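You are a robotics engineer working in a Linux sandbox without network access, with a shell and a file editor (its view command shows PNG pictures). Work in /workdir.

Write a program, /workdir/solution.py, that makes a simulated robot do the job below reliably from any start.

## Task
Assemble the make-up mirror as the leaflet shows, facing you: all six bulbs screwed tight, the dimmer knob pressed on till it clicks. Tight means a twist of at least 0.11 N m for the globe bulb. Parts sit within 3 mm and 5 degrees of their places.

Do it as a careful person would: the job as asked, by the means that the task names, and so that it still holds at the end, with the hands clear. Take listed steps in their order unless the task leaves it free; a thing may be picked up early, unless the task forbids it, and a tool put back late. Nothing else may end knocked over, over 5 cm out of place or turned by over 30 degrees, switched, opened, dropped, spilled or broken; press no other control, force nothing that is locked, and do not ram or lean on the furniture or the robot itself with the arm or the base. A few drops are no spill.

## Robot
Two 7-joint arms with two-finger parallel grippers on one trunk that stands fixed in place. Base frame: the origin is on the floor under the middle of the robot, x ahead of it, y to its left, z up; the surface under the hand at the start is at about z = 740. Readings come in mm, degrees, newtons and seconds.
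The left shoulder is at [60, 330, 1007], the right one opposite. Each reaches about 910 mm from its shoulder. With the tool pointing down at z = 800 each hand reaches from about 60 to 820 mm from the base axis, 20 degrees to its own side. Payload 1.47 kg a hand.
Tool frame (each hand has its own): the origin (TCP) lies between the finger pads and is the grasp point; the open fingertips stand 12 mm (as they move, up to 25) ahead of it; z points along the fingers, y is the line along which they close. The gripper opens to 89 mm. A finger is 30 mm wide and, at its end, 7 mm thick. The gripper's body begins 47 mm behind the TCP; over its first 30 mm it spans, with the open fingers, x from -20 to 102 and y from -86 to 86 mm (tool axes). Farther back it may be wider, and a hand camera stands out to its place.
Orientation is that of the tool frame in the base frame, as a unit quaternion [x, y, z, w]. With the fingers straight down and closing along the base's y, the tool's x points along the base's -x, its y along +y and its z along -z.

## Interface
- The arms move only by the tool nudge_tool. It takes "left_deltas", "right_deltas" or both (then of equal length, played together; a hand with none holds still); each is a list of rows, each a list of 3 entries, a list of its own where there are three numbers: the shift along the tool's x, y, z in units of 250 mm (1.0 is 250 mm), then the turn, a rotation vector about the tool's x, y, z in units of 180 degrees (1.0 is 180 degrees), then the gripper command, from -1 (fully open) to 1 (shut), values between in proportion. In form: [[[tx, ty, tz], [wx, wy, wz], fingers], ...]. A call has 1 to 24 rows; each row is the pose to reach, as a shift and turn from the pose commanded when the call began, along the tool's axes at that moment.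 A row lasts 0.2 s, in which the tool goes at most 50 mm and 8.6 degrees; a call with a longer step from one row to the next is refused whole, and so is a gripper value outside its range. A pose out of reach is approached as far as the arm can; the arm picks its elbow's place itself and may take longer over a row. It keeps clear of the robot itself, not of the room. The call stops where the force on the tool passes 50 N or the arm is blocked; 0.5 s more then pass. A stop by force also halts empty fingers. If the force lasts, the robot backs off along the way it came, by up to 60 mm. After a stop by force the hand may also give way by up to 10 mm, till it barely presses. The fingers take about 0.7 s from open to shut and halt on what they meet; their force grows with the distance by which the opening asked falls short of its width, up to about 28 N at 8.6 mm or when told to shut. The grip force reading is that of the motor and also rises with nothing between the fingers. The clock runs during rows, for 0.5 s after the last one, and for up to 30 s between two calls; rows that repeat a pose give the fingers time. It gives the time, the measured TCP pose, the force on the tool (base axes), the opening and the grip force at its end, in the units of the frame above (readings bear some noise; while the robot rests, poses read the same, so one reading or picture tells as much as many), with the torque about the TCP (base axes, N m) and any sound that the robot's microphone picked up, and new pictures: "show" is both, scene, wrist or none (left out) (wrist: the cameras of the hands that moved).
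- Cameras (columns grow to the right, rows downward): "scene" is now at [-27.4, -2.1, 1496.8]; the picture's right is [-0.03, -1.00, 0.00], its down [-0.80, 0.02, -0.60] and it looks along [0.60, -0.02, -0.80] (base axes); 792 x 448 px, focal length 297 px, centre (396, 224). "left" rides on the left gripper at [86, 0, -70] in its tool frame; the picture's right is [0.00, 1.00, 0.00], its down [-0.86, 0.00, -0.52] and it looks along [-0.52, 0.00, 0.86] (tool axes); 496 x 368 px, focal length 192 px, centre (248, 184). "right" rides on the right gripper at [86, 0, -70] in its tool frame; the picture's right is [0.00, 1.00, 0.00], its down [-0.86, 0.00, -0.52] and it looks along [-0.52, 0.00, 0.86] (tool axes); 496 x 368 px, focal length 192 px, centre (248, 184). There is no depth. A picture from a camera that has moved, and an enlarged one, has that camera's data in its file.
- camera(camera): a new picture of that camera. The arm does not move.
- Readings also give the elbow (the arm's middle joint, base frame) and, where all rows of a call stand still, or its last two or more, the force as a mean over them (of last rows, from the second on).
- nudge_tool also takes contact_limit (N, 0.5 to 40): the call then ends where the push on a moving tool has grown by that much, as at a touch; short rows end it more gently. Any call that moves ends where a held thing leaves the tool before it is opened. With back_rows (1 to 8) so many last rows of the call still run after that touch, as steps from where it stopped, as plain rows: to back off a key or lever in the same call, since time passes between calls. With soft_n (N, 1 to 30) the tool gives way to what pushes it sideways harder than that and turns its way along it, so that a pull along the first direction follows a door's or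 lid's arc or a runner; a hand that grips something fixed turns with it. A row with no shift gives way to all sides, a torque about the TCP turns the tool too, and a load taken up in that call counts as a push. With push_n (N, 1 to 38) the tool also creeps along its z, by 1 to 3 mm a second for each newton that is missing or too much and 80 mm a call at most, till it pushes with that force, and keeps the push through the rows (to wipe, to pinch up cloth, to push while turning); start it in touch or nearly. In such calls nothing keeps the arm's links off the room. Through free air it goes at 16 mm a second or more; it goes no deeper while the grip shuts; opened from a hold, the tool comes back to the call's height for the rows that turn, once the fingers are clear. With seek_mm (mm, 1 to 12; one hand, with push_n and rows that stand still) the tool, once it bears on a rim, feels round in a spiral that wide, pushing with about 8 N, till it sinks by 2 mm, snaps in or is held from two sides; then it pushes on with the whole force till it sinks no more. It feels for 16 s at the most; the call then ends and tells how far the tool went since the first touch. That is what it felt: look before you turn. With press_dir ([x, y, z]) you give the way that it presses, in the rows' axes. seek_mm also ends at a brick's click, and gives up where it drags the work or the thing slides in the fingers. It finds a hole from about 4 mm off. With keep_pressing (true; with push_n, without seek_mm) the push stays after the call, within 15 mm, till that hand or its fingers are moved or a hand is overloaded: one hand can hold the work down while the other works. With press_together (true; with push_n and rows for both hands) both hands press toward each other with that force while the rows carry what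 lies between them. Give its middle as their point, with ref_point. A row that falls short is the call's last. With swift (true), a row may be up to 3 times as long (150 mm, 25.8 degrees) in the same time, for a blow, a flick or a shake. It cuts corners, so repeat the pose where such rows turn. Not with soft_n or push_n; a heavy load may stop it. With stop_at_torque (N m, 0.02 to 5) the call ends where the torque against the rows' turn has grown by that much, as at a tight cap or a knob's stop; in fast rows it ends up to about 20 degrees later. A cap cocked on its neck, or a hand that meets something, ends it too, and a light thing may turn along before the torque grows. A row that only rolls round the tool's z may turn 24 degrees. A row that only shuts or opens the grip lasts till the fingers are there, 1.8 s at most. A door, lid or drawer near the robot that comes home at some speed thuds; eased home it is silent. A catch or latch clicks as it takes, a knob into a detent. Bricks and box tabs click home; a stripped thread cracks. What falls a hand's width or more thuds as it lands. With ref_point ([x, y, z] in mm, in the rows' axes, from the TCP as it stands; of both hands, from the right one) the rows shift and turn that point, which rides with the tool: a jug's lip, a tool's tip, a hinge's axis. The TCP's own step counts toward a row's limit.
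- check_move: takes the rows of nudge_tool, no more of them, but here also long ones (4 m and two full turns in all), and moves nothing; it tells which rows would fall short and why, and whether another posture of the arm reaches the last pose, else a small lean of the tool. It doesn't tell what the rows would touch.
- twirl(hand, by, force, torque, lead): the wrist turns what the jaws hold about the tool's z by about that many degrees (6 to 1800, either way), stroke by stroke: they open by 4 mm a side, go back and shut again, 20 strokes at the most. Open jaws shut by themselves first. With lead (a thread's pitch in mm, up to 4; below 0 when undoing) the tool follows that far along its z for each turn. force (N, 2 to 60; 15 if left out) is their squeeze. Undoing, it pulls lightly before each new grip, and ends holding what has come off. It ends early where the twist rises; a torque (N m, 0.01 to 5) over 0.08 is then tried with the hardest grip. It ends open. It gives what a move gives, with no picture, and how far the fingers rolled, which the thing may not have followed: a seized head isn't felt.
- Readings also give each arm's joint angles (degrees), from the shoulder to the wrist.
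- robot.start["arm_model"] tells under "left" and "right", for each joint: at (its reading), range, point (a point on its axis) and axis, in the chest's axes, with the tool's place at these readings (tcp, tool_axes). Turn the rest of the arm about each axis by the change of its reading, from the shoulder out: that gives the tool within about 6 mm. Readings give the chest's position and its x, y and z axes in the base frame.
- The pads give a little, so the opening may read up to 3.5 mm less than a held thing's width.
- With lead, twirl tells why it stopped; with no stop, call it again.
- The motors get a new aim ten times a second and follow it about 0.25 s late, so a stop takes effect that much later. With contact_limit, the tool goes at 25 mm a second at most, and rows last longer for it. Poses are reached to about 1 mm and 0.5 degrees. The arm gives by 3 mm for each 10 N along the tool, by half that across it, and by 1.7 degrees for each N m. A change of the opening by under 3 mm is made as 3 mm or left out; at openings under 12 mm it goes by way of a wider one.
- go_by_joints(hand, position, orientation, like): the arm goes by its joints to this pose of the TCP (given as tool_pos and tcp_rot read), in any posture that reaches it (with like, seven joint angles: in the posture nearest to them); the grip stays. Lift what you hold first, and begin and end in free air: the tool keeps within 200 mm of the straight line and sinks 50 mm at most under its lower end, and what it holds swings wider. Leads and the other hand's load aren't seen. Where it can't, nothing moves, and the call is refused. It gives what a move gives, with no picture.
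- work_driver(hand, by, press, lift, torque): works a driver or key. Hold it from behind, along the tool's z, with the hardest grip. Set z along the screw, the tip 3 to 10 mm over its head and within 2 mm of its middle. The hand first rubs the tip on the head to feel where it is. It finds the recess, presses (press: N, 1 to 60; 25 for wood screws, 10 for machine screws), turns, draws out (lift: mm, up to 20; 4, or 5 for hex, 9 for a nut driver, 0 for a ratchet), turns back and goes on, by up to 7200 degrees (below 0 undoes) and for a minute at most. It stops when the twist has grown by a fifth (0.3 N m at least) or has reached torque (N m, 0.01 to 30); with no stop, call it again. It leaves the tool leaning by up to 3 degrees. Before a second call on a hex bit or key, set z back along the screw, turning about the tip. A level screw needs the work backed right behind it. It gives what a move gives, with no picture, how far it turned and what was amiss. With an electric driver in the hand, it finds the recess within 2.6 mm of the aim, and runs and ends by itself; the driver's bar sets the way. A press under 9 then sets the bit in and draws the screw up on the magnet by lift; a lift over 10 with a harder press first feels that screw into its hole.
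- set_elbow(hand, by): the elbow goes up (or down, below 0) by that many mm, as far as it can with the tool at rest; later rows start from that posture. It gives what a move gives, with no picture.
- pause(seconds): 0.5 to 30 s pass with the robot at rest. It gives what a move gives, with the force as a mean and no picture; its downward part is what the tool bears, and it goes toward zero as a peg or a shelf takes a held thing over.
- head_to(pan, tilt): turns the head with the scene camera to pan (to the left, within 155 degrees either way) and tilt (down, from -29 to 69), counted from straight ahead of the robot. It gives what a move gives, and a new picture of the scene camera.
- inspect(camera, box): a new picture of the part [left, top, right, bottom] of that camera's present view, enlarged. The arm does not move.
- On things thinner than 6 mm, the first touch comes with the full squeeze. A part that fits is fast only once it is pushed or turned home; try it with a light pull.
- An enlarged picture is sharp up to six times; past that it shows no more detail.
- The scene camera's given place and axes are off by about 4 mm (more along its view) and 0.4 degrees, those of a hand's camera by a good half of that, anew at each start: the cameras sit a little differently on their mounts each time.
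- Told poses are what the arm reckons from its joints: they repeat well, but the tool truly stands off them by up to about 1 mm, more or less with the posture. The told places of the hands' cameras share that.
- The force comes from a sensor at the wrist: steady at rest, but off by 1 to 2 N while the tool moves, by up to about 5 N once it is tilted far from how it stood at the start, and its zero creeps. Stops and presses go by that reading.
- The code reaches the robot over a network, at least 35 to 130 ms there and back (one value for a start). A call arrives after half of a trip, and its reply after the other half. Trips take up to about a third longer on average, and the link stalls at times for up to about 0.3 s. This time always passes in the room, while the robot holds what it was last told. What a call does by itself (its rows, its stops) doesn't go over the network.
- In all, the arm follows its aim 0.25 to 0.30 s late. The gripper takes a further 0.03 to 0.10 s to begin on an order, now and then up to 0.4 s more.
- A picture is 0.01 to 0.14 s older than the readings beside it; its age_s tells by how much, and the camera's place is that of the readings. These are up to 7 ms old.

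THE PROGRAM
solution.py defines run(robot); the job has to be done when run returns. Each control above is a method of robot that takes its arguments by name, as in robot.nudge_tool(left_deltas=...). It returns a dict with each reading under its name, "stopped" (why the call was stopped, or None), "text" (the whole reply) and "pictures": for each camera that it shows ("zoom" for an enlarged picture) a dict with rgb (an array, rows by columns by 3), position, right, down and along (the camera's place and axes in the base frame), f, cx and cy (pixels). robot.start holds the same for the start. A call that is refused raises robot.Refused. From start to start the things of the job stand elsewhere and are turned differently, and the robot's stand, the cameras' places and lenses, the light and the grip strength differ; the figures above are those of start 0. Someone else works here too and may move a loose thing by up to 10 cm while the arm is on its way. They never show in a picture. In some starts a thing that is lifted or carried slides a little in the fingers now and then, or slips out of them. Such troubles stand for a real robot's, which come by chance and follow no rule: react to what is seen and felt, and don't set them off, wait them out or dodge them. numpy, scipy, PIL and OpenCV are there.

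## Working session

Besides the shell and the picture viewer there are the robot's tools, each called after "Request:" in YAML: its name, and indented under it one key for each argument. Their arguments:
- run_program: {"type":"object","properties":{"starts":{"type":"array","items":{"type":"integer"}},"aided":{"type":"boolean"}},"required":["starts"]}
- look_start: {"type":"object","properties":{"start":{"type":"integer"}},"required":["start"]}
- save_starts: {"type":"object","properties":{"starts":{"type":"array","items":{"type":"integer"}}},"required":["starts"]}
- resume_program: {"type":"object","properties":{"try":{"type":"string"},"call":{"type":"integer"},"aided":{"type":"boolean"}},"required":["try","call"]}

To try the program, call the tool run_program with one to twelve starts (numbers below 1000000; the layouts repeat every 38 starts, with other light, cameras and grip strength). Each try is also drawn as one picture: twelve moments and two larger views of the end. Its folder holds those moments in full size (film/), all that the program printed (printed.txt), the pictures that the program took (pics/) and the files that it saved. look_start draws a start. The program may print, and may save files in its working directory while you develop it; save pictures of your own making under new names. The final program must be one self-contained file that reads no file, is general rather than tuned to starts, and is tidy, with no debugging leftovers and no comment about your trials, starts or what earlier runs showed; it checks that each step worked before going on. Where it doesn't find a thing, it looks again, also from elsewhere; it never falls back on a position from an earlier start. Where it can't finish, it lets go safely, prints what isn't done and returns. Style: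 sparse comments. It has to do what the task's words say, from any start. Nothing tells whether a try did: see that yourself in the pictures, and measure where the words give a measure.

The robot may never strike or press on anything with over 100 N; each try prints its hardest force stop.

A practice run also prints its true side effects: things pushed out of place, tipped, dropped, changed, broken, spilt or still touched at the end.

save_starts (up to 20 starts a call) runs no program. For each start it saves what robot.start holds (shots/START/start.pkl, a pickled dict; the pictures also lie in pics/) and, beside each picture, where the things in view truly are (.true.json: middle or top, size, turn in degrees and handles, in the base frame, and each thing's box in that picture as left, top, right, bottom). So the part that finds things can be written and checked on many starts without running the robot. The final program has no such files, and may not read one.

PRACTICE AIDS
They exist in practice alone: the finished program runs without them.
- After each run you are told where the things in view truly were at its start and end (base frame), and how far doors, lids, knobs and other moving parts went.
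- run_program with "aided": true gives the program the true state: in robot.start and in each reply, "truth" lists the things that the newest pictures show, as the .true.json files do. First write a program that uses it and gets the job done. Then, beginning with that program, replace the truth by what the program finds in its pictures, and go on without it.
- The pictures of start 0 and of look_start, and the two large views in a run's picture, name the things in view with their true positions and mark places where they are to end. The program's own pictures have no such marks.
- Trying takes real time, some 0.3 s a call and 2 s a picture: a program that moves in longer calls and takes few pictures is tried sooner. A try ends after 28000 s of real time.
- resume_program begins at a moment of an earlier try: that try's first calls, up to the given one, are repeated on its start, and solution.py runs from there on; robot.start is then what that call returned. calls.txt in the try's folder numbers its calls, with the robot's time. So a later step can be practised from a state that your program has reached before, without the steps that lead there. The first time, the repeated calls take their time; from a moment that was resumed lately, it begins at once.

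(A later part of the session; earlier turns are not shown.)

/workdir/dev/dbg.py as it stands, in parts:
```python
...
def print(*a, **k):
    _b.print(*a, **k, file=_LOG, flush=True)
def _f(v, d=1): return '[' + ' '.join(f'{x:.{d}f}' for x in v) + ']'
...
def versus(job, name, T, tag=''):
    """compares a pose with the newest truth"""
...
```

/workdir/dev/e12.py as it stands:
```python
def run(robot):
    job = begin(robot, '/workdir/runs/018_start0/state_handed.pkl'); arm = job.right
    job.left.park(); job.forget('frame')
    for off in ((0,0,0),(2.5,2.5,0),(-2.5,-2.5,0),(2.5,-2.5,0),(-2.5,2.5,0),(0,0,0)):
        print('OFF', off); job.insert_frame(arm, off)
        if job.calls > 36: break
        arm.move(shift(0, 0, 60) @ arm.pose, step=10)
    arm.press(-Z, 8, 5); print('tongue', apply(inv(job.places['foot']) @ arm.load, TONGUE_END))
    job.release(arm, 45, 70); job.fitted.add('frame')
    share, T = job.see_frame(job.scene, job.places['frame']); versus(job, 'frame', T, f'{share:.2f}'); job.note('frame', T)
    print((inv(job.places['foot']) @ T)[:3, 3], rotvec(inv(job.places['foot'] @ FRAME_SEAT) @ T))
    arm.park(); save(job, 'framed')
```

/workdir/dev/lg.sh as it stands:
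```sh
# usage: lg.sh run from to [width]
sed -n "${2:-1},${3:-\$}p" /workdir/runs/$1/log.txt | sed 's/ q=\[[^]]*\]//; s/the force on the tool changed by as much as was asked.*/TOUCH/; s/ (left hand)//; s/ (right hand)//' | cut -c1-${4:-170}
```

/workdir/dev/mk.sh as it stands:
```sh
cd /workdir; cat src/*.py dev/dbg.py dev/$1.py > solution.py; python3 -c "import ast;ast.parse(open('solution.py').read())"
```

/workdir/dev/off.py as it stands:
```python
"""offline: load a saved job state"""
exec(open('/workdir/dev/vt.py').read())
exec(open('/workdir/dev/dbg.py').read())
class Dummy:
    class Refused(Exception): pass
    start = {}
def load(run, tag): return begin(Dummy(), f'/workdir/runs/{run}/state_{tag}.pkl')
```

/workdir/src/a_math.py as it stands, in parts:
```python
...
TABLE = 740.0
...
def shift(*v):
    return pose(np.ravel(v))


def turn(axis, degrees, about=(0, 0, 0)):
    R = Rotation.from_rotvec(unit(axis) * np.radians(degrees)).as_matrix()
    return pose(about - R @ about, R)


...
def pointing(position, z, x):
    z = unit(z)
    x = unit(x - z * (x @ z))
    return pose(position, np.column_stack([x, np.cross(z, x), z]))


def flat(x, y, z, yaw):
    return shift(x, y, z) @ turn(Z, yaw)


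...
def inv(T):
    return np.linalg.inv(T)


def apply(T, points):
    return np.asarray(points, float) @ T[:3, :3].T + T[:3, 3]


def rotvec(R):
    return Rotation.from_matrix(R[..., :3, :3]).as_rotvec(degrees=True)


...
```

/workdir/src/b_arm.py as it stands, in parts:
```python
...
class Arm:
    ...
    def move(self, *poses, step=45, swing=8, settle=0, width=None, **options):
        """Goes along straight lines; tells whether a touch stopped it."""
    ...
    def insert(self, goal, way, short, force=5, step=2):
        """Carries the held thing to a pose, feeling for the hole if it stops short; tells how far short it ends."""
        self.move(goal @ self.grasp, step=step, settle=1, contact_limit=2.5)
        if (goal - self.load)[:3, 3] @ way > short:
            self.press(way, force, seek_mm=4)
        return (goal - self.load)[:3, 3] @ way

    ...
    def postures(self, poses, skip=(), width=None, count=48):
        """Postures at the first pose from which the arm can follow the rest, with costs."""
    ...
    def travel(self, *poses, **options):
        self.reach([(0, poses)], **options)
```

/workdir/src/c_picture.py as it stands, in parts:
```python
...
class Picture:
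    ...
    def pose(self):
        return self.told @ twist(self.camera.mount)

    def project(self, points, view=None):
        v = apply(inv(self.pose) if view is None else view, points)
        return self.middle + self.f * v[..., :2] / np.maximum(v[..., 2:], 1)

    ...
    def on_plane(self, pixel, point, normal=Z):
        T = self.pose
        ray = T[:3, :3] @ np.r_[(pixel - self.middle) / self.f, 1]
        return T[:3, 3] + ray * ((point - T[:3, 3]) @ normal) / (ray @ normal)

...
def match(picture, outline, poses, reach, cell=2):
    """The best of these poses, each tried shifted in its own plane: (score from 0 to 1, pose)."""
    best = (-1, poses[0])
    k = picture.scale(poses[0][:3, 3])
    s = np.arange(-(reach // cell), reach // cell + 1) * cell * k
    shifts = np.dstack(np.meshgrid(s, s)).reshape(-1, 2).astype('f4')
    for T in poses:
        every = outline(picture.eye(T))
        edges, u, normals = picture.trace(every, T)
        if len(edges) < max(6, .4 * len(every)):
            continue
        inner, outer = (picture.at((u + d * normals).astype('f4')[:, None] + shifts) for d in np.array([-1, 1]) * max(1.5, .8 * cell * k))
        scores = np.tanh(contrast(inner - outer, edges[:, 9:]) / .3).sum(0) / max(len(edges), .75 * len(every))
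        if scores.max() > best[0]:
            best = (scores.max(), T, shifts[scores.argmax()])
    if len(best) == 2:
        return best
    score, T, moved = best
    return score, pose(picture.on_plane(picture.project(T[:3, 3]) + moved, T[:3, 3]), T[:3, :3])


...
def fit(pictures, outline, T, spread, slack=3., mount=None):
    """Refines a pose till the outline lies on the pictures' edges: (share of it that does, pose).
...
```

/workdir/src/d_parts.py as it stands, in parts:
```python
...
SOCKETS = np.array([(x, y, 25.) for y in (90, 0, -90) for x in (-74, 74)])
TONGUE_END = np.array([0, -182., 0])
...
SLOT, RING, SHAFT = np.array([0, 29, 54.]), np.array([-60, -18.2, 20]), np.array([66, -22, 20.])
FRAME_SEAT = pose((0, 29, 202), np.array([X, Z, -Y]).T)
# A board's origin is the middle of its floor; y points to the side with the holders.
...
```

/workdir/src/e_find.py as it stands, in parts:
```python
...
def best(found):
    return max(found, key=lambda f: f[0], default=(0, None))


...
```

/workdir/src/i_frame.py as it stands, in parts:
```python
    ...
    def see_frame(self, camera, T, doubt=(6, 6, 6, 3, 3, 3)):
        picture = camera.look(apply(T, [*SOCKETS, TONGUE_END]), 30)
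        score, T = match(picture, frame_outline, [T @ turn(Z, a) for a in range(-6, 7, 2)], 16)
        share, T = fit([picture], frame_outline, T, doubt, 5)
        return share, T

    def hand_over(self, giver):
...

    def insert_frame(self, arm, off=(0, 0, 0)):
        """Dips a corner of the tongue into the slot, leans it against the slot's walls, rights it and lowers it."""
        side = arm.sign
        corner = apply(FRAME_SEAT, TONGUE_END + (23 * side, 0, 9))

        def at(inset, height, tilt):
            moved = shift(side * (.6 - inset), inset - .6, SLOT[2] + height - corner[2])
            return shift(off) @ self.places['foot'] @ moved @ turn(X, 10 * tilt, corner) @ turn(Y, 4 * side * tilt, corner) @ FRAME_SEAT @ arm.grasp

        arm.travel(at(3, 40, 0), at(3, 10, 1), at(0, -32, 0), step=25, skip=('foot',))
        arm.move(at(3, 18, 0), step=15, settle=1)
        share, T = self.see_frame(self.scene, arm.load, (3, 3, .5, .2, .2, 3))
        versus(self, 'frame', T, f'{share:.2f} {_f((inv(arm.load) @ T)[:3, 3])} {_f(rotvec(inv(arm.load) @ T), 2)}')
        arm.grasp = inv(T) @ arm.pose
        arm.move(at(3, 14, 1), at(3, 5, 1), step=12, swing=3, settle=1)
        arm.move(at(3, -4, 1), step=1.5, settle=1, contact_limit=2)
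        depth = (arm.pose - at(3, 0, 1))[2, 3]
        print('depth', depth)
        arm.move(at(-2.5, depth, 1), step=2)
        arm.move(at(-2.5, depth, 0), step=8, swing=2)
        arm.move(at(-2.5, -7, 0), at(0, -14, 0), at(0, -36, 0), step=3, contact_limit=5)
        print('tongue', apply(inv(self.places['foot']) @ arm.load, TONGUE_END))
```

Request:
resume_program:
  try: "018_start0"
  call: 144
  aided: true

```text
start 0: the program ran to its end; ended at 252 s after 16 calls; force stops 0; side effects: none; picture: runs/019_start0/film.png
truly, at the start (base frame, mm): mirror foot middle [672.0, 16.0, 767.0], turned -113.0 degrees; mirror frame middle [435.0, 36.0, 789.0], turned -2.0 degrees; ring dish middle [582.0, 330.0, 761.0], turned -88.0 degrees; dimmer knob middle [565.0, -215.0, 757.0], turned -179.0 degrees; globe bulb middle [352.0, 247.0, 756.0], turned 23.0 degrees; globe bulb middle [514.0, 334.0, 764.0], turned -65.0 degrees; globe bulb middle [576.0, 245.0, 766.0], turned 118.0 degrees; globe bulb middle [625.0, -181.0, 764.0], turned 157.0 degrees; globe bulb middle [554.0, -101.0, 756.0], turned 68.0 degrees; globe bulb middle [386.0, -377.0, 756.0], turned 124.0 degrees; grey bulb board middle [554.0, 299.0, 750.0], turned -88.0 degrees; black bulb board middle [555.0, -235.0, 750.0], turned -90.0 degrees; frame rest middle [434.0, 32.0, 756.0], turned -92.0 degrees; bulb mirror leaflet middle [815.0, 420.0, 873.0], turned -92.0 degrees
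truly, at the end (base frame, mm): mirror foot middle [606.0, 21.0, 767.0], turned -90.0 degrees; mirror frame middle [616.0, 27.0, 945.0], turned -90.0 degrees; ring dish middle [587.0, 81.0, 773.0], turned -116.0 degrees; dimmer knob middle [584.0, -45.0, 770.0], turned -92.0 degrees; globe bulb middle [352.0, 247.0, 756.0], turned 23.0 degrees; globe bulb middle [514.0, 334.0, 764.0], turned -65.0 degrees; globe bulb middle [576.0, 245.0, 766.0], turned 118.0 degrees; globe bulb middle [624.0, -181.0, 764.0], turned 156.0 degrees; globe bulb middle [479.0, -205.0, 778.0], turned -31.0 degrees; globe bulb middle [386.0, -377.0, 756.0], turned 124.0 degrees; grey bulb board middle [554.0, 299.0, 750.0], turned -88.0 degrees; black bulb board middle [554.0, -234.0, 750.0], turned -90.0 degrees
```

```bash
cd /workdir && sh dev/lg.sh 019_start0 1 '$' 170 | grep -v "^#.*go_b"
```

```text
OFF (0, 0, 0)
#147 t=230.7 nudg9 R  p=[637.8 -44.4 1062.5] F=[0.0 -0.3 -5.3] T=[-0.30 0.00 0.00] op=19.9 
#148 t=232.1 nudg3 R  p=[637.7 -43.4 1038.5] F=[-0.1 0.2 -5.1] T=[-0.33 0.00 0.00] op=19.9 
   0.78 [-3.3 -0.7 -5.7] [-0.18 0.05 -1.50] frame at [634.8 23.6 962.6] err [3.8 -0.4 -3.4] yaw -89.8/-89.0 tilt 90.1/90 (#149)
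#150 t=235.2 nudg7 R  p=[590.4 -30.5 1029.7] F=[0.0 0.2 -4.9] T=[-0.33 0.05 0.02] op=19.9 
#151 t=237.2 nudg7 R contact_limit=2 p=[591.4 -29.9 1022.0] F=[1.0 0.2 -4.6] T=[-0.29 -0.07 0.04] op=19.9 
depth -3.445023051785256
#152 t=238.9 nudg5 R  p=[586.1 -24.4 1022.2] F=[2.5 -0.9 -1.6] T=[-0.39 -0.62 -0.18] op=19.9 
#153 t=240.8 nudg6 R  p=[625.2 -39.2 1019.5] F=[0.2 0.4 1.5] T=[-0.08 -0.12 -0.05] op=19.9 
#154 t=242.1 nudg13 R contact_limit=5 p=[625.0 -39.5 1019.4] F=[0.2 0.4 -1.1] T=[-0.05 -0.04 0.02] op=19.9 stopped in row 3: TOUCH
tongue [-7.04 21.5  51.2 ]
#155 t=243.8 nudg5 R push_n=8 p=[624.1 -38.8 1019.8] F=[-0.2 0.6 2.9] T=[0.14 0.11 0.07] op=19.9 
tongue [-6.34 22.52 51.22]
#156 t=246.4 nudg1 R  p=[624.2 -39.1 1019.8] F=[0.3 -0.3 0.2] T=[-0.05 0.01 0.06] op=44.8 
#157 t=247.7 nudg3 R  p=[624.5 -109.0 1019.6] F=[0.2 0.2 0.2] T=[-0.05 0.01 0.05] op=44.8 
   1.00 frame at [616.4 26.9 945.1] err [0.4 -0.1 0.1] yaw -89.7/-90.0 tilt 90.1/90 (#158)
[ -6.41  18.92 236.42] [0.06 0.2  0.06]
== saved framed at call 160
```

```bash
cd /workdir && python3 - <<'EOF'
s = open('src/c_picture.py').read()
s = s.replace("    return score, pose(picture.on_plane(picture.project(T[:3, 3]) + moved, T[:3, 3]), T[:3, :3])", "    return score, pose(picture.on_plane(picture.project(T[:3, 3]) + moved, T[:3, 3], T[:3, 2]), T[:3, :3])")
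open('src/c_picture.py','w').write(s)
s = open('src/i_frame.py').read()
s = s.replace('''        score, T = match(picture, frame_outline, [T @ turn(Z, a) for a in range(-6, 7, 2)], 16)
        share, T = fit([picture], frame_outline, T, doubt, 5)
        return share, T
''', '''        guess = match(picture, frame_outline, [T @ turn(Z, a) for a in range(-8, 9)], 20)[1]
        return best(fit([picture], frame_outline, G, doubt, 4) for G in (T, guess))
''')
open('src/i_frame.py','w').write(s)
EOF
sed -i 's/if job.calls > 36: break/if off == (0,0,0) and job.calls > 36: break/' dev/e12.py; sh dev/mk.sh e12
```

```text
(no output)
```

Request:
resume_program:
  try: "018_start0"
  call: 144
  aided: true

```text
start 0: the program ran to its end; ended at 253 s after 16 calls; force stops 0; side effects: none; picture: runs/020_start0/film.png
truly, at the start (base frame, mm): mirror foot middle [672.0, 16.0, 767.0], turned -113.0 degrees; mirror frame middle [435.0, 36.0, 789.0], turned -2.0 degrees; ring dish middle [582.0, 330.0, 761.0], turned -88.0 degrees; dimmer knob middle [565.0, -215.0, 757.0], turned -179.0 degrees; globe bulb middle [352.0, 247.0, 756.0], turned 23.0 degrees; globe bulb middle [514.0, 334.0, 764.0], turned -65.0 degrees; globe bulb middle [576.0, 245.0, 766.0], turned 118.0 degrees; globe bulb middle [625.0, -181.0, 764.0], turned 157.0 degrees; globe bulb middle [554.0, -101.0, 756.0], turned 68.0 degrees; globe bulb middle [386.0, -377.0, 756.0], turned 124.0 degrees; grey bulb board middle [554.0, 299.0, 750.0], turned -88.0 degrees; black bulb board middle [555.0, -235.0, 750.0], turned -90.0 degrees; frame rest middle [434.0, 32.0, 756.0], turned -92.0 degrees; bulb mirror leaflet middle [815.0, 420.0, 873.0], turned -92.0 degrees
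truly, at the end (base frame, mm): mirror foot middle [605.0, 21.0, 767.0], turned -90.0 degrees; mirror frame middle [627.0, 22.0, 913.0], turned -90.0 degrees; ring dish middle [587.0, 81.0, 773.0], turned -116.0 degrees; dimmer knob middle [584.0, -45.0, 770.0], turned -92.0 degrees; globe bulb middle [352.0, 247.0, 756.0], turned 23.0 degrees; globe bulb middle [514.0, 334.0, 764.0], turned -65.0 degrees; globe bulb middle [576.0, 245.0, 766.0], turned 118.0 degrees; globe bulb middle [624.0, -181.0, 764.0], turned 156.0 degrees; globe bulb middle [479.0, -205.0, 778.0], turned -31.0 degrees; globe bulb middle [386.0, -377.0, 756.0], turned 124.0 degrees; grey bulb board middle [554.0, 299.0, 750.0], turned -88.0 degrees; black bulb board middle [554.0, -234.0, 750.0], turned -90.0 degrees
```

```bash
cd /workdir && sh dev/lg.sh 020_start0 1 '$' 170 | grep -v "^#.*go_b"
```

```text
OFF (0, 0, 0)
#147 t=230.6 nudg9 R  p=[637.5 -45.5 1061.7] F=[-0.1 -0.3 0.0] T=[-0.34 0.00 0.00] op=19.9 
#148 t=231.9 nudg3 R  p=[636.6 -43.3 1038.4] F=[0.4 0.1 0.2] T=[-0.37 0.00 0.07] op=19.9 
   1.00 [-3.2 3.4 -0.5] [0.18 0.26 -1.78] frame at [628.6 23.1 965.9] err [-1.4 0.1 0.9] yaw -89.8/-89.0 tilt 90.2/90 (#149)
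#150 t=234.2 nudg6 R  p=[597.4 -30.1 1028.2] F=[0.1 -0.1 0.1] T=[-0.32 0.05 0.03] op=19.9 
#151 t=236.5 nudg8 R contact_limit=2 p=[596.6 -29.7 1018.9] F=[0.0 -0.3 0.0] T=[-0.29 0.09 0.08] op=19.9 
depth -3.784241324280515
#152 t=237.9 nudg4 R  p=[591.9 -24.7 1019.7] F=[1.6 -1.2 0.3] T=[-0.48 -0.32 -0.07] op=19.9 
#153 t=239.8 nudg6 R  p=[631.3 -40.4 1013.1] F=[2.8 -0.5 -0.1] T=[-0.42 -0.55 -0.08] op=19.9 
#154 t=242.8 nudg12 R contact_limit=5 p=[633.8 -42.8 988.1] F=[2.6 -2.4 1.8] T=[-0.32 -0.38 -0.01] op=19.9 
tongue [-2.72 28.24 23.45]
#155 t=244.5 nudg5 R push_n=8 p=[634.2 -42.6 988.0] F=[1.4 -3.7 8.9] T=[-0.28 -0.22 -0.04] op=19.9 
tongue [-3.82 28.95 23.62]
#156 t=246.9 nudg1 R  p=[634.4 -42.5 986.5] F=[0.0 0.1 0.0] T=[-0.02 0.02 0.02] op=44.8 
#157 t=248.3 nudg3 R  p=[632.3 -112.2 980.1] F=[0.2 -0.5 -0.3] T=[0.01 0.02 0.05] op=44.8 
   1.00 frame at [627.3 21.4 913.3] err [0.3 -0.6 0.3] yaw -89.8/-90.0 tilt 90.1/90 (#158)
[ -0.86  29.85 204.58] [0.1  0.09 0.05]
== saved framed at call 160
```

```bash
cd /workdir && sed -i 's/        side = arm.sign$/        side = -arm.sign/' src/i_frame.py && sed -i 's/FRAME_SEAT = pose((0, 29, 202)/FRAME_SEAT = pose((0, 29, 204)/' src/d_parts.py && python3 - <<'EOF'
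s = open('dev/e12.py').read()
s = s.replace("for off in ((0,0,0),(2.5,2.5,0),(-2.5,-2.5,0),(2.5,-2.5,0),(-2.5,2.5,0),(0,0,0)):", "for off in ((2,2,0),(-2,-2,0),(2,-2,0),(-2,2,0),(0,0,0)):").replace("if off == (0,0,0) and job.calls > 36: break", "if off == (0,0,0): break")
open('dev/e12.py','w').write(s)
EOF
sh dev/mk.sh e12
```

```text
(no output)
```

Request:
resume_program:
  try: "018_start0"
  call: 144
  aided: true

```text
start 0: the program ran to its end; ended at 314 s after 52 calls; force stops 0; side effects: none; picture: runs/021_start0/film.png
truly, at the start (base frame, mm): mirror foot middle [672.0, 16.0, 767.0], turned -113.0 degrees; mirror frame middle [435.0, 36.0, 789.0], turned -2.0 degrees; ring dish middle [582.0, 330.0, 761.0], turned -88.0 degrees; dimmer knob middle [565.0, -215.0, 757.0], turned -179.0 degrees; globe bulb middle [352.0, 247.0, 756.0], turned 23.0 degrees; globe bulb middle [514.0, 334.0, 764.0], turned -65.0 degrees; globe bulb middle [576.0, 245.0, 766.0], turned 118.0 degrees; globe bulb middle [625.0, -181.0, 764.0], turned 157.0 degrees; globe bulb middle [554.0, -101.0, 756.0], turned 68.0 degrees; globe bulb middle [386.0, -377.0, 756.0], turned 124.0 degrees; grey bulb board middle [554.0, 299.0, 750.0], turned -88.0 degrees; black bulb board middle [555.0, -235.0, 750.0], turned -90.0 degrees; frame rest middle [434.0, 32.0, 756.0], turned -92.0 degrees; bulb mirror leaflet middle [815.0, 420.0, 873.0], turned -92.0 degrees
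truly, at the end (base frame, mm): mirror foot middle [605.0, 21.0, 767.0], turned -90.0 degrees; mirror frame middle [627.0, 21.0, 913.0], turned -90.0 degrees; ring dish middle [587.0, 81.0, 773.0], turned -116.0 degrees; dimmer knob middle [584.0, -45.0, 770.0], turned -92.0 degrees; globe bulb middle [352.0, 247.0, 756.0], turned 23.0 degrees; globe bulb middle [514.0, 334.0, 764.0], turned -65.0 degrees; globe bulb middle [576.0, 245.0, 766.0], turned 118.0 degrees; globe bulb middle [624.0, -181.0, 764.0], turned 156.0 degrees; globe bulb middle [479.0, -205.0, 778.0], turned -31.0 degrees; globe bulb middle [386.0, -377.0, 756.0], turned 124.0 degrees; grey bulb board middle [554.0, 299.0, 750.0], turned -88.0 degrees; black bulb board middle [554.0, -234.0, 750.0], turned -90.0 degrees
```

```bash
cd /workdir && sh dev/lg.sh 021_start0 1 '$' 150 | grep -v "^#.*go_b"
```

```text
OFF (2, 2, 0)
#147 t=230.8 nudg9 R  p=[639.8 -37.5 1062.1] F=[-0.2 -0.1 -4.9] T=[-0.36 0.00 -0.01] op=19.9 
#148 t=232.1 nudg3 R  p=[639.2 -37.1 1038.6] F=[0.0 -0.1 -5.3] T=[-0.30 0.00 0.01] op=19.9 
   0.99 [-3.1 3.4 -0.4] [0.14 0.32 -1.70] frame at [630.7 29.7 966.6] err [-0.3 -0.3 0.6] yaw -89.7/-89.0 tilt 89.9/90 (#149)
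#150 t=235.2 nudg6 R  p=[600.6 -55.1 1018.3] F=[0.3 0.2 -4.9] T=[-0.36 0.04 0.07] op=19.9 
#151 t=237.0 nudg7 R contact_limit=2 p=[601.1 -55.1 1012.3] F=[0.4 -0.1 -4.1] T=[-0.30 0.03 0.10] op=19.9 stopped in row 6: TOUCH
depth -1.5363681499935637
#152 t=238.7 nudg5 R  p=[594.6 -59.5 1012.4] F=[1.2 0.1 -3.3] T=[-0.31 -0.21 0.00] op=19.9 
#153 t=240.6 nudg6 R  p=[633.4 -44.0 1015.1] F=[1.8 1.0 -6.0] T=[-0.12 -0.39 -0.07] op=19.9 
#154 t=243.9 nudg12 R contact_limit=5 p=[636.2 -42.7 988.5] F=[0.4 -0.1 -2.4] T=[-0.28 -0.03 0.07] op=19.9 stopped in row 12: TOUCH
tongue [-0.08 28.44 23.16]
#155 t=245.8 nudg6 R  p=[635.5 -43.0 1048.2] F=[0.4 -0.3 -5.0] T=[-0.33 0.00 0.08] op=19.9 
OFF (-2, -2, 0)
#156 t=247.0 nudg2 R  p=[634.8 -42.1 1058.8] F=[0.0 0.0 -5.0] T=[-0.33 0.01 0.02] op=19.9 
#157 t=248.2 nudg3 R  p=[635.1 -43.5 1037.6] F=[0.3 -0.1 -4.9] T=[-0.35 0.00 0.07] op=19.9 
   1.00 [-0.1 0.2 -0.4] [0.08 -0.24 -0.31] frame at [627.4 20.8 963.3] err [-0.6 -0.2 0.3] yaw -90.0/-90.0 tilt 90.2/90 (#158)
#159 t=250.6 nudg6 R  p=[596.3 -58.6 1018.8] F=[0.3 -0.2 -4.7] T=[-0.40 0.04 0.06] op=19.9 
#160 t=252.7 nudg7 R contact_limit=2 p=[596.7 -58.9 1010.0] F=[0.1 0.1 -4.8] T=[-0.38 0.04 0.04] op=19.9 
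depth -3.9528905400501344
#161 t=254.1 nudg4 R  p=[590.9 -63.0 1010.4] F=[3.6 1.8 -5.4] T=[0.01 -0.58 -0.01] op=19.9 
#162 t=256.2 nudg7 R  p=[629.4 -48.3 1017.9] F=[2.9 1.7 -1.5] T=[0.34 -0.69 -0.10] op=20.4 
#163 t=257.4 nudg13 R contact_limit=5 p=[630.5 -47.5 1018.4] F=[1.1 0.0 -4.9] T=[-0.28 -0.04 0.09] op=19.9 stopped in row 3: TOUCH
tongue [ 2.93 27.47 53.49]
#164 t=259.3 nudg6 R  p=[630.0 -47.7 1077.7] F=[-0.1 -0.3 -5.0] T=[-0.34 0.00 0.00] op=19.9 
OFF (2, -2, 0)
#165 t=260.5 nudg2 R  p=[639.4 -43.1 1058.6] F=[-0.2 -0.4 -5.2] T=[-0.33 0.00 -0.01] op=19.9 
#166 t=261.7 nudg3 R  p=[638.6 -43.7 1037.7] F=[-0.3 -0.2 -4.7] T=[-0.37 0.00 -0.04] op=19.9 
   1.00 [-0.5 0.3 -0.3] [0.05 -0.34 -0.71] frame at [630.9 20.8 963.1] err [-1.1 -0.2 1.1] yaw -90.1/-90.0 tilt 90.2/90 (#167)
#168 t=264.1 nudg6 R  p=[600.2 -57.8 1019.5] F=[0.5 -0.2 -4.8] T=[-0.38 0.05 0.10] op=19.9 
#169 t=266.2 nudg8 R contact_limit=2 p=[600.3 -59.4 1012.8] F=[0.0 -0.3 -3.5] T=[-0.33 0.01 0.04] op=19.9 stopped in row 8: TOUCH
depth -1.6959002874909856
#170 t=267.7 nudg4 R  p=[595.4 -63.3 1013.2] F=[0.9 1.9 -2.7] T=[0.13 -0.11 0.12] op=19.9 
#171 t=269.6 nudg6 R  p=[632.9 -48.3 1018.3] F=[1.3 1.8 -1.6] T=[0.31 -0.24 0.05] op=19.9 
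#172 t=273.0 nudg13 R contact_limit=5 p=[635.8 -47.0 989.0] F=[0.6 1.0 -2.9] T=[-0.03 -0.08 0.06] op=19.9 stopped in row 13: TOUCH
tongue [ 6.86 29.42 22.3 ]
#173 t=274.8 nudg6 R  p=[635.7 -46.9 1048.1] F=[-0.2 -0.3 -5.1] T=[-0.32 -0.01 -0.01] op=19.9 
OFF (-2, 2, 0)
#174 t=276.0 nudg2 R  p=[635.0 -39.0 1059.7] F=[0.0 0.2 -4.7] T=[-0.38 0.01 0.03] op=19.9 
#175 t=277.2 nudg3 R  p=[635.4 -39.1 1038.8] F=[0.2 -0.3 -4.7] T=[-0.38 0.00 0.05] op=19.9 
   1.00 [-1.5 0.9 -0.2] [-0.06 -0.17 -1.80] frame at [626.6 27.4 964.8] err [-0.4 -0.6 0.8] yaw -89.6/-90.0 tilt 89.7/90 (#176)
#177 t=279.8 nudg6 R  p=[596.2 -55.2 1020.3] F=[0.0 -0.5 -4.9] T=[-0.39 0.04 0.01] op=19.9 
#178 t=281.9 nudg7 R contact_limit=2 p=[595.3 -54.5 1012.7] F=[0.0 -0.2 -4.0] T=[-0.26 -0.04 -0.05] op=19.9 stopped in row 7: TOUCH
depth -2.8593311583617833
#179 t=283.3 nudg4 R  p=[590.9 -60.8 1014.0] F=[2.7 0.4 -3.2] T=[-0.10 -0.55 -0.07] op=19.9 
#180 t=285.2 nudg6 R  p=[629.5 -44.4 1015.7] F=[4.6 1.7 -4.5] T=[0.15 -0.91 -0.14] op=20.4 
#181 t=288.4 nudg12 R contact_limit=5 p=[632.4 -43.3 989.9] F=[1.2 0.0 -2.1] T=[-0.26 -0.20 0.01] op=19.9 stopped in row 12: TOUCH
tongue [-0.48 28.58 23.08]
#182 t=290.3 nudg6 R  p=[632.2 -43.7 1050.1] F=[0.1 -0.3 -5.0] T=[-0.32 0.01 0.03] op=19.9 
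OFF (0, 0, 0)
#183 t=291.4 nudg2 R  p=[637.0 -40.9 1060.5] F=[0.1 -0.6 -5.1] T=[-0.31 0.01 0.03] op=19.9 
#184 t=292.7 nudg3 R  p=[637.3 -40.9 1038.8] F=[0.5 -0.4 -4.9] T=[-0.34 0.00 0.10] op=19.9 
   1.00 [-0.0 -0.3 -0.1] [0.01 0.02 0.09] frame at [629.0 23.5 962.6] err [0.0 -0.5 0.6] yaw -89.9/-90.0 tilt 89.8/90 (#185)
#186 t=295.0 nudg6 R  p=[597.8 -57.2 1020.8] F=[0.0 -0.4 -5.4] T=[-0.30 0.04 0.03] op=19.9 
#187 t=297.3 nudg8 R contact_limit=2 p=[598.2 -56.4 1011.9] F=[0.0 -0.3 -5.0] T=[-0.35 0.07 0.06] op=19.9 
depth -3.786008369743172
#188 t=298.9 nudg5 R  p=[592.2 -62.3 1012.2] F=[1.7 1.7 -3.2] T=[0.09 -0.40 -0.06] op=19.9 
#189 t=301.0 nudg7 R  p=[631.6 -46.3 1016.4] F=[3.2 2.5 -3.7] T=[0.23 -0.70 -0.07] op=20.4 
#190 t=304.2 nudg12 R contact_limit=5 p=[633.4 -45.1 989.9] F=[2.6 1.3 -3.4] T=[-0.04 -0.37 0.02] op=19.9 stopped in row 12: TOUCH
tongue [ 3.42 28.52 22.3 ]
#191 t=305.9 nudg5 R push_n=8 p=[633.6 -45.6 989.8] F=[3.1 0.0 2.7] T=[0.01 -0.45 -0.05] op=19.9 
tongue [ 3.44 28.43 22.33]
#192 t=308.4 nudg1 R  p=[633.7 -45.9 989.9] F=[0.5 0.5 0.0] T=[-0.03 0.01 0.09] op=44.8 
#193 t=309.8 nudg3 R  p=[633.1 -115.0 992.3] F=[0.2 -0.1 -0.2] T=[0.00 0.01 0.05] op=44.8 
   1.00 frame at [626.9 21.0 913.2] err [-0.1 0.0 0.2] yaw -89.9/-90.0 tilt 90.1/90 (#194)
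[ -0.46  29.43 204.52] [ 0.09 -0.01  0.06]
== saved framed at call 196
```

```bash
cd /workdir && python3 - <<'EOF'
s = open('src/i_frame.py').read()
a = s.index("    def insert_frame(")
s = s[:a] + '''    def insert_frame(self, arm, off=(0, 0, 0)):
        """Dips a corner of the tongue into the slot, leans it against the slot's walls, rights it and lowers it."""
        side, foot = -arm.sign, shift(off) @ self.places['foot']
        corner, nook = TONGUE_END + (23 * side, 0, 9), SLOT + (23.6 * side, -9.6, 0)

        def at(inset, height, tilt):
            lean = turn(X, 12 * tilt) @ turn(Y, 5 * side * tilt) @ pose(rotation=FRAME_SEAT[:3, :3])
            return foot @ shift(nook + (-side * inset, inset, height)) @ lean @ shift(-corner) @ arm.grasp

        def felt():
            return apply(inv(foot) @ arm.load, corner) - nook

        arm.travel(at(3, 40, 0), at(3, 10, 1), at(0, -32, 0), step=25, skip=('foot',))
        arm.move(at(3, 18, 0), step=15, settle=1)
        share, T = self.see_frame(self.scene, arm.load, (3, 3, .5, .2, .2, 3))
        versus(self, 'frame', T, f'{share:.2f} {_f((inv(arm.load) @ T)[:3, 3])} {_f(rotvec(inv(arm.load) @ T), 2)}')
        arm.grasp = inv(T) @ arm.pose
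        arm.move(at(3, 14, 1), at(3, 5, 1), step=12, swing=3, settle=1)
        arm.move(at(3, -4.5, 1), step=1.5, settle=1, contact_limit=2)
        depth = felt()[2]
        print('dip', felt())
        arm.move(at(-2.5, depth - .5, 1), step=2, settle=1)
        print('slid', felt())
        nook = nook + felt() * (1, 1, 0)
        arm.move(at(-.5, depth - .5, 1), at(-.5, min(depth - 1.5, -4), 0), step=8, swing=2)
        print('right', felt())
        arm.move(at(-.3, -8, 0), at(.5, -14, 0), at(.5, -35, 0), step=3, contact_limit=5)
        print('tongue', felt())
'''
open('src/i_frame.py','w').write(s)
s = open('dev/e12.py').read()
s = s.replace("((2,2,0),(-2,-2,0),(2,-2,0),(-2,2,0),(0,0,0))", "((-2,-2,0),(2,2,0),(2,-2,0),(-2,2,0),(-3,-3,1),(0,0,0))")
open('dev/e12.py','w').write(s)
EOF
sh dev/mk.sh e12
```

```text
(no output)
```

Request:
resume_program:
  try: "018_start0"
  call: 144
  aided: true

```text
start 0: the program ran to its end; ended at 334 s after 61 calls; force stops 0; side effects: none; picture: runs/022_start0/film.png
truly, at the start (base frame, mm): mirror foot middle [672.0, 16.0, 767.0], turned -113.0 degrees; mirror frame middle [435.0, 36.0, 789.0], turned -2.0 degrees; ring dish middle [582.0, 330.0, 761.0], turned -88.0 degrees; dimmer knob middle [565.0, -215.0, 757.0], turned -179.0 degrees; globe bulb middle [352.0, 247.0, 756.0], turned 23.0 degrees; globe bulb middle [514.0, 334.0, 764.0], turned -65.0 degrees; globe bulb middle [576.0, 245.0, 766.0], turned 118.0 degrees; globe bulb middle [625.0, -181.0, 764.0], turned 157.0 degrees; globe bulb middle [554.0, -101.0, 756.0], turned 68.0 degrees; globe bulb middle [386.0, -377.0, 756.0], turned 124.0 degrees; grey bulb board middle [554.0, 299.0, 750.0], turned -88.0 degrees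; black bulb board middle [555.0, -235.0, 750.0], turned -90.0 degrees; frame rest middle [434.0, 32.0, 756.0], turned -92.0 degrees; bulb mirror leaflet middle [815.0, 420.0, 873.0], turned -92.0 degrees
truly, at the end (base frame, mm): mirror foot middle [605.0, 21.0, 767.0], turned -90.0 degrees; mirror frame middle [627.0, 21.0, 913.0], turned -90.0 degrees; ring dish middle [587.0, 81.0, 773.0], turned -116.0 degrees; dimmer knob middle [584.0, -45.0, 770.0], turned -92.0 degrees; globe bulb middle [352.0, 247.0, 756.0], turned 23.0 degrees; globe bulb middle [514.0, 334.0, 764.0], turned -65.0 degrees; globe bulb middle [576.0, 245.0, 766.0], turned 118.0 degrees; globe bulb middle [624.0, -181.0, 764.0], turned 156.0 degrees; globe bulb middle [479.0, -205.0, 778.0], turned -31.0 degrees; globe bulb middle [386.0, -377.0, 756.0], turned 124.0 degrees; grey bulb board middle [554.0, 299.0, 750.0], turned -88.0 degrees; black bulb board middle [554.0, -234.0, 750.0], turned -90.0 degrees
```

```bash
cd /workdir && sh dev/lg.sh 022_start0 1 '$' 150 | grep -v "^#.*go_b" | sed 's/ t=[0-9.]* nudg[0-9]* R//; s/p=\[[^]]*\]//; s/op=19.9//' | awk '/^OFF/{c=0} {c++; if (c!=2 && c!=3 && c!=5) print}'
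```

```text
OFF (-2, -2, 0)
   0.99 [-2.9 3.2 -0.4] [0.13 0.33 -1.54] frame at [627.6 25.2 967.4] err [-0.4 0.2 0.4] yaw -89.8/-89.0 tilt 90.2/90 (#149)
#151 contact_limit=2  F=[0.7 -0.1 -4.5] T=[-0.35 -0.10 0.00]  
dip [-3.78  4.01 -4.86]
#152   F=[3.6 1.8 -5.5] T=[0.02 -0.64 -0.09]  
slid [-1.58  2.46 -2.89]
#153   F=[2.7 0.5 -4.1] T=[-0.10 -0.54 -0.06]  
right [ 2.25 -1.95 -8.19]
#154 contact_limit=5  F=[1.5 0.0 -2.7] T=[-0.24 -0.29 0.01]  stopped in row 12: TOUCH
tongue [  1.25  -1.22 -31.04]
#155   F=[0.2 -0.3 -5.1] T=[-0.32 0.00 0.05]  
OFF (2, 2, 0)
   1.00 [-0.7 0.3 -0.3] [0.08 -0.38 -0.75] frame at [631.9 26.2 963.4] err [-1.1 0.2 0.4] yaw -90.4/-91.0 tilt 90.2/90 (#158)
#160 contact_limit=2  F=[0.1 -0.2 -3.7] T=[-0.33 0.03 0.07]  stopped in row 7: TOUCH
dip [-2.41  3.2  -2.2 ]
#161   F=[0.7 -0.3 -3.5] T=[-0.31 -0.19 -0.07]  
slid [ 1.04 -0.98 -1.68]
#162   F=[0.8 -0.1 -5.2] T=[-0.35 -0.15 0.03]  
right [ 0.27 -1.15 -5.6 ]
#163 contact_limit=5  F=[1.0 -0.3 -2.4] T=[-0.25 -0.19 0.01]  stopped in row 11: TOUCH
tongue [ -0.02  -0.97 -30.79]
#164   F=[0.1 0.0 -5.2] T=[-0.31 -0.01 0.02]  
OFF (2, -2, 0)
   1.00 [0.2 0.0 -0.4] [0.09 -0.20 0.05] frame at [631.5 20.5 962.4] err [-0.5 -0.5 0.4] yaw -90.5/-91.0 tilt 90.2/90 (#167)
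#169 contact_limit=2  F=[0.1 -0.1 -3.8] T=[-0.30 -0.01 0.03]  stopped in row 8: TOUCH
dip [-2.84  3.62 -1.78]
#170   F=[0.6 1.8 -3.0] T=[0.17 -0.10 0.10]  
slid [-1.32 -1.19 -0.41]
#171   F=[1.0 2.0 -4.8] T=[0.08 -0.16 0.04]  
right [ 2.08 -0.5  -7.27]
#172 contact_limit=5  F=[0.8 -0.1 -2.2] T=[-0.28 -0.19 -0.01]  stopped in row 11: TOUCH
tongue [  2.42   0.38 -31.22]
#173   F=[0.0 -0.3 -5.0] T=[-0.33 -0.01 0.02]  
OFF (-2, 2, 0)
   1.00 [-0.7 0.3 -0.3] [0.04 -0.18 -0.89] frame at [626.9 26.3 962.8] err [-1.1 0.3 0.8] yaw -90.2/-90.0 tilt 90.1/90 (#176)
#178 contact_limit=2  F=[0.4 -0.8 -3.9] T=[-0.31 0.00 0.05]  stopped in row 8: TOUCH
dip [-3.77  4.1  -2.85]
#179   F=[3.4 1.0 -4.8] T=[-0.06 -0.64 -0.10]  
slid [ 1.13  3.33 -1.89]
#180   F=[2.6 1.1 -4.0] T=[-0.04 -0.52 -0.03]  
right [ 0.46 -1.37 -5.42]
#181 contact_limit=5  F=[1.7 -0.2 -2.4] T=[-0.30 -0.29 0.05]  stopped in row 11: TOUCH
tongue [  0.82  -0.97 -30.9 ]
#182   F=[0.1 -0.2 -5.4] T=[-0.27 0.00 0.02]  
OFF (-3, -3, 1)
   1.00 [-0.2 -0.5 -0.1] [-0.03 -0.01 0.09] frame at [626.5 20.3 963.6] err [-0.5 0.3 0.6] yaw -90.4/-90.0 tilt 90.2/90 (#185)
#187 contact_limit=2  F=[0.0 0.3 -4.3] T=[-0.33 0.02 0.01]  stopped in row 8: TOUCH
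dip [-3.16  4.69 -2.45]
#188   F=[0.4 -0.2 0.5] T=[-0.01 -0.22 0.03]  
slid [ 1.61 -1.22 -0.97]
#189   F=[0.1 -0.7 6.9] T=[0.03 -0.04 0.00]  
right [ 0.1   0.55 -0.57]
#190 contact_limit=5  F=[0.8 0.8 -2.1] T=[-0.03 -0.18 0.00]  stopped in row 3: TOUCH
tongue [ 0.14  0.03 -0.49]
#191   F=[0.1 -0.2 -5.0] T=[-0.35 -0.01 0.04]  
OFF (0, 0, 0)
   1.00 [0.0 0.1 -0.0] [-0.09 0.00 -0.15] frame at [628.6 22.8 963.2] err [-0.4 -0.2 0.2] yaw -89.8/-90.0 tilt 90.0/90 (#194)
#196 contact_limit=2  F=[0.3 0.0 -4.7] T=[-0.38 0.03 0.05]  
dip [-2.37  2.46 -4.2 ]
#197   F=[2.8 1.9 -5.4] T=[0.09 -0.49 -0.04]  
slid [-0.77  1.4  -2.75]
#198   F=[1.8 1.1 -4.2] T=[-0.11 -0.46 -0.09]  
right [ 1.27 -1.43 -7.39]
#199 contact_limit=5  F=[1.3 0.1 -3.0] T=[-0.15 -0.30 -0.02]  stopped in row 12: TOUCH
tongue [  0.87  -0.73 -31.15]
#200 push_n=8  F=[0.5 -1.4 3.5] T=[-0.15 -0.16 -0.01]  
tongue [ 0.3  28.97 22.8 ]
#201   F=[0.5 -0.1 -0.1] T=[0.00 0.02 0.09] op=44.8 
#202   F=[0.1 -0.3 0.3] T=[-0.07 0.02 0.03] op=44.8 
   1.00 frame at [626.8 20.7 913.2] err [-0.2 -0.3 0.2] yaw -89.9/-90.0 tilt 90.1/90 (#203)
[ -0.19  29.35 204.55] [0.1  0.05 0.06]
== saved framed at call 205
```

```bash
cd /workdir
cat > /tmp/t.py <<'EOF'
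import sys; sys.path.insert(0,'/workdir/dev')
from off import *
job = load('022_start0','framed')
print(np.degrees(job.left.chain.limits).T)
job.room.things = {k: v for k, v in job.room.things.items() if k in ('mast', 'table')}
for x in (530, 580, 635, 700, 760):
  for y in (0, 100):
    F = flat(x - 29, y, TABLE, -90) @ FRAME_SEAT
    out = []
    for k in (0, 4, 1, 5):
      for arm in job.arms:
        res = []
        for r0 in range(0, 360, 45):
            P = [pointing(apply(F, SOCKETS[k] + (0, 0, d + 8)), X, Z) @ turn(Z, r0 + r) for d, r in ((75, 0), (35, 0), (34, 100), (33, 200), (33, 290))]
            q, c = arm.postures(P, count=48)
            if len(c): res.append((round(c.min(), 1), r0))
        out.append(f"{'TL TR - - BL BR'.split()[k]}/{arm.side[0]} {min(res)[0] if res else 'x'}:{[r for c, r in res if c < 8]}")
    print(x, y, ' '.join(out))
EOF
time python3 /tmp/t.py
```

```text
[[-175. -116. -175.   -3. -175.  -95. -175.]
 [ 175.  118.  175.  181.  175.  178.  175.]]
530 0 TL/l 2.0:[0, 315] TL/r 0.6:[90, 135] BL/l 2.7:[0, 45] BL/r 1.8:[45, 90] TR/l 0.5:[0, 315] TR/r 2.6:[45, 90, 225] BR/l 0.7:[0] BR/r 1.6:[45, 90]
530 100 TL/l 9.6:[] TL/r 0.5:[90] BL/l 5.0:[45] BL/r 2.5:[45, 90] TR/l 0.8:[0, 315] TR/r 1.3:[90] BR/l 1.1:[0, 45] BR/r 1.2:[45, 90]
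580 0 TL/l 1.6:[0, 315] TL/r 0.8:[90] BL/l 1.6:[0, 45] BL/r 1.5:[45, 90] TR/l 0.6:[0, 315] TR/r 1.6:[45, 90, 135, 225] BR/l 0.8:[0] BR/r 1.6:[45, 90]
580 100 TL/l 3.9:[0, 225, 315] TL/r 0.7:[90] BL/l 3.5:[0, 45] BL/r 1.7:[45, 90] TR/l 1.0:[0, 315] TR/r 1.5:[90] BR/l 1.3:[0, 45] BR/r 1.5:[45, 90]
635 0 TL/l 1.5:[0, 225, 315] TL/r 1.0:[90] BL/l 1.7:[0, 45] BL/r 1.6:[45, 90] TR/l 0.7:[0, 180] TR/r 2.1:[45, 90] BR/l 0.9:[0] BR/r 2.0:[45, 90]
635 100 TL/l 2.9:[0, 315] TL/r 0.9:[90, 270] BL/l 2.5:[0, 45] BL/r 1.9:[45, 90] TR/l 1.2:[0, 315] TR/r 1.5:[45, 90] BR/l 1.4:[0, 45] BR/r 1.6:[45, 90]
700 0 TL/l 1.7:[0, 180, 225, 315] TL/r 1.3:[90] BL/l 1.5:[0, 45] BL/r 1.8:[45, 90] TR/l 0.8:[0, 180, 315] TR/r 2.2:[45, 90] BR/l 0.8:[0] BR/r 2.3:[45, 90]
700 100 TL/l 2.3:[0, 225, 270, 315] TL/r 1.2:[90] BL/l 2.6:[45] BL/r 1.9:[90] TR/l 1.3:[0, 180, 225, 315] TR/r 1.4:[45, 90] BR/l 1.6:[0, 45] BR/r 1.9:[45, 90]
760 0 TL/l 1.7:[0, 45, 180, 225, 270, 315] TL/r 1.5:[90, 270, 315] BL/l 1.5:[0, 45] BL/r 2.0:[45, 90] TR/l 0.7:[0, 180, 315] TR/r 2.1:[45, 90, 225, 270] BR/l 0.5:[0, 45] BR/r 2.3:[45, 90]
760 100 TL/l 2.5:[0, 45, 180, 225, 270, 315] TL/r 0.2:[90, 135] BL/l 2.7:[45, 90] BL/r 1.2:[45, 90] TR/l 1.3:[0, 180, 225, 315] TR/r 1.6:[90, 270, 315] BR/l 1.1:[0, 45] BR/r 2.0:[45, 90]
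real	0m49.179s
user	0m48.912s
sys	0m0.169s
```

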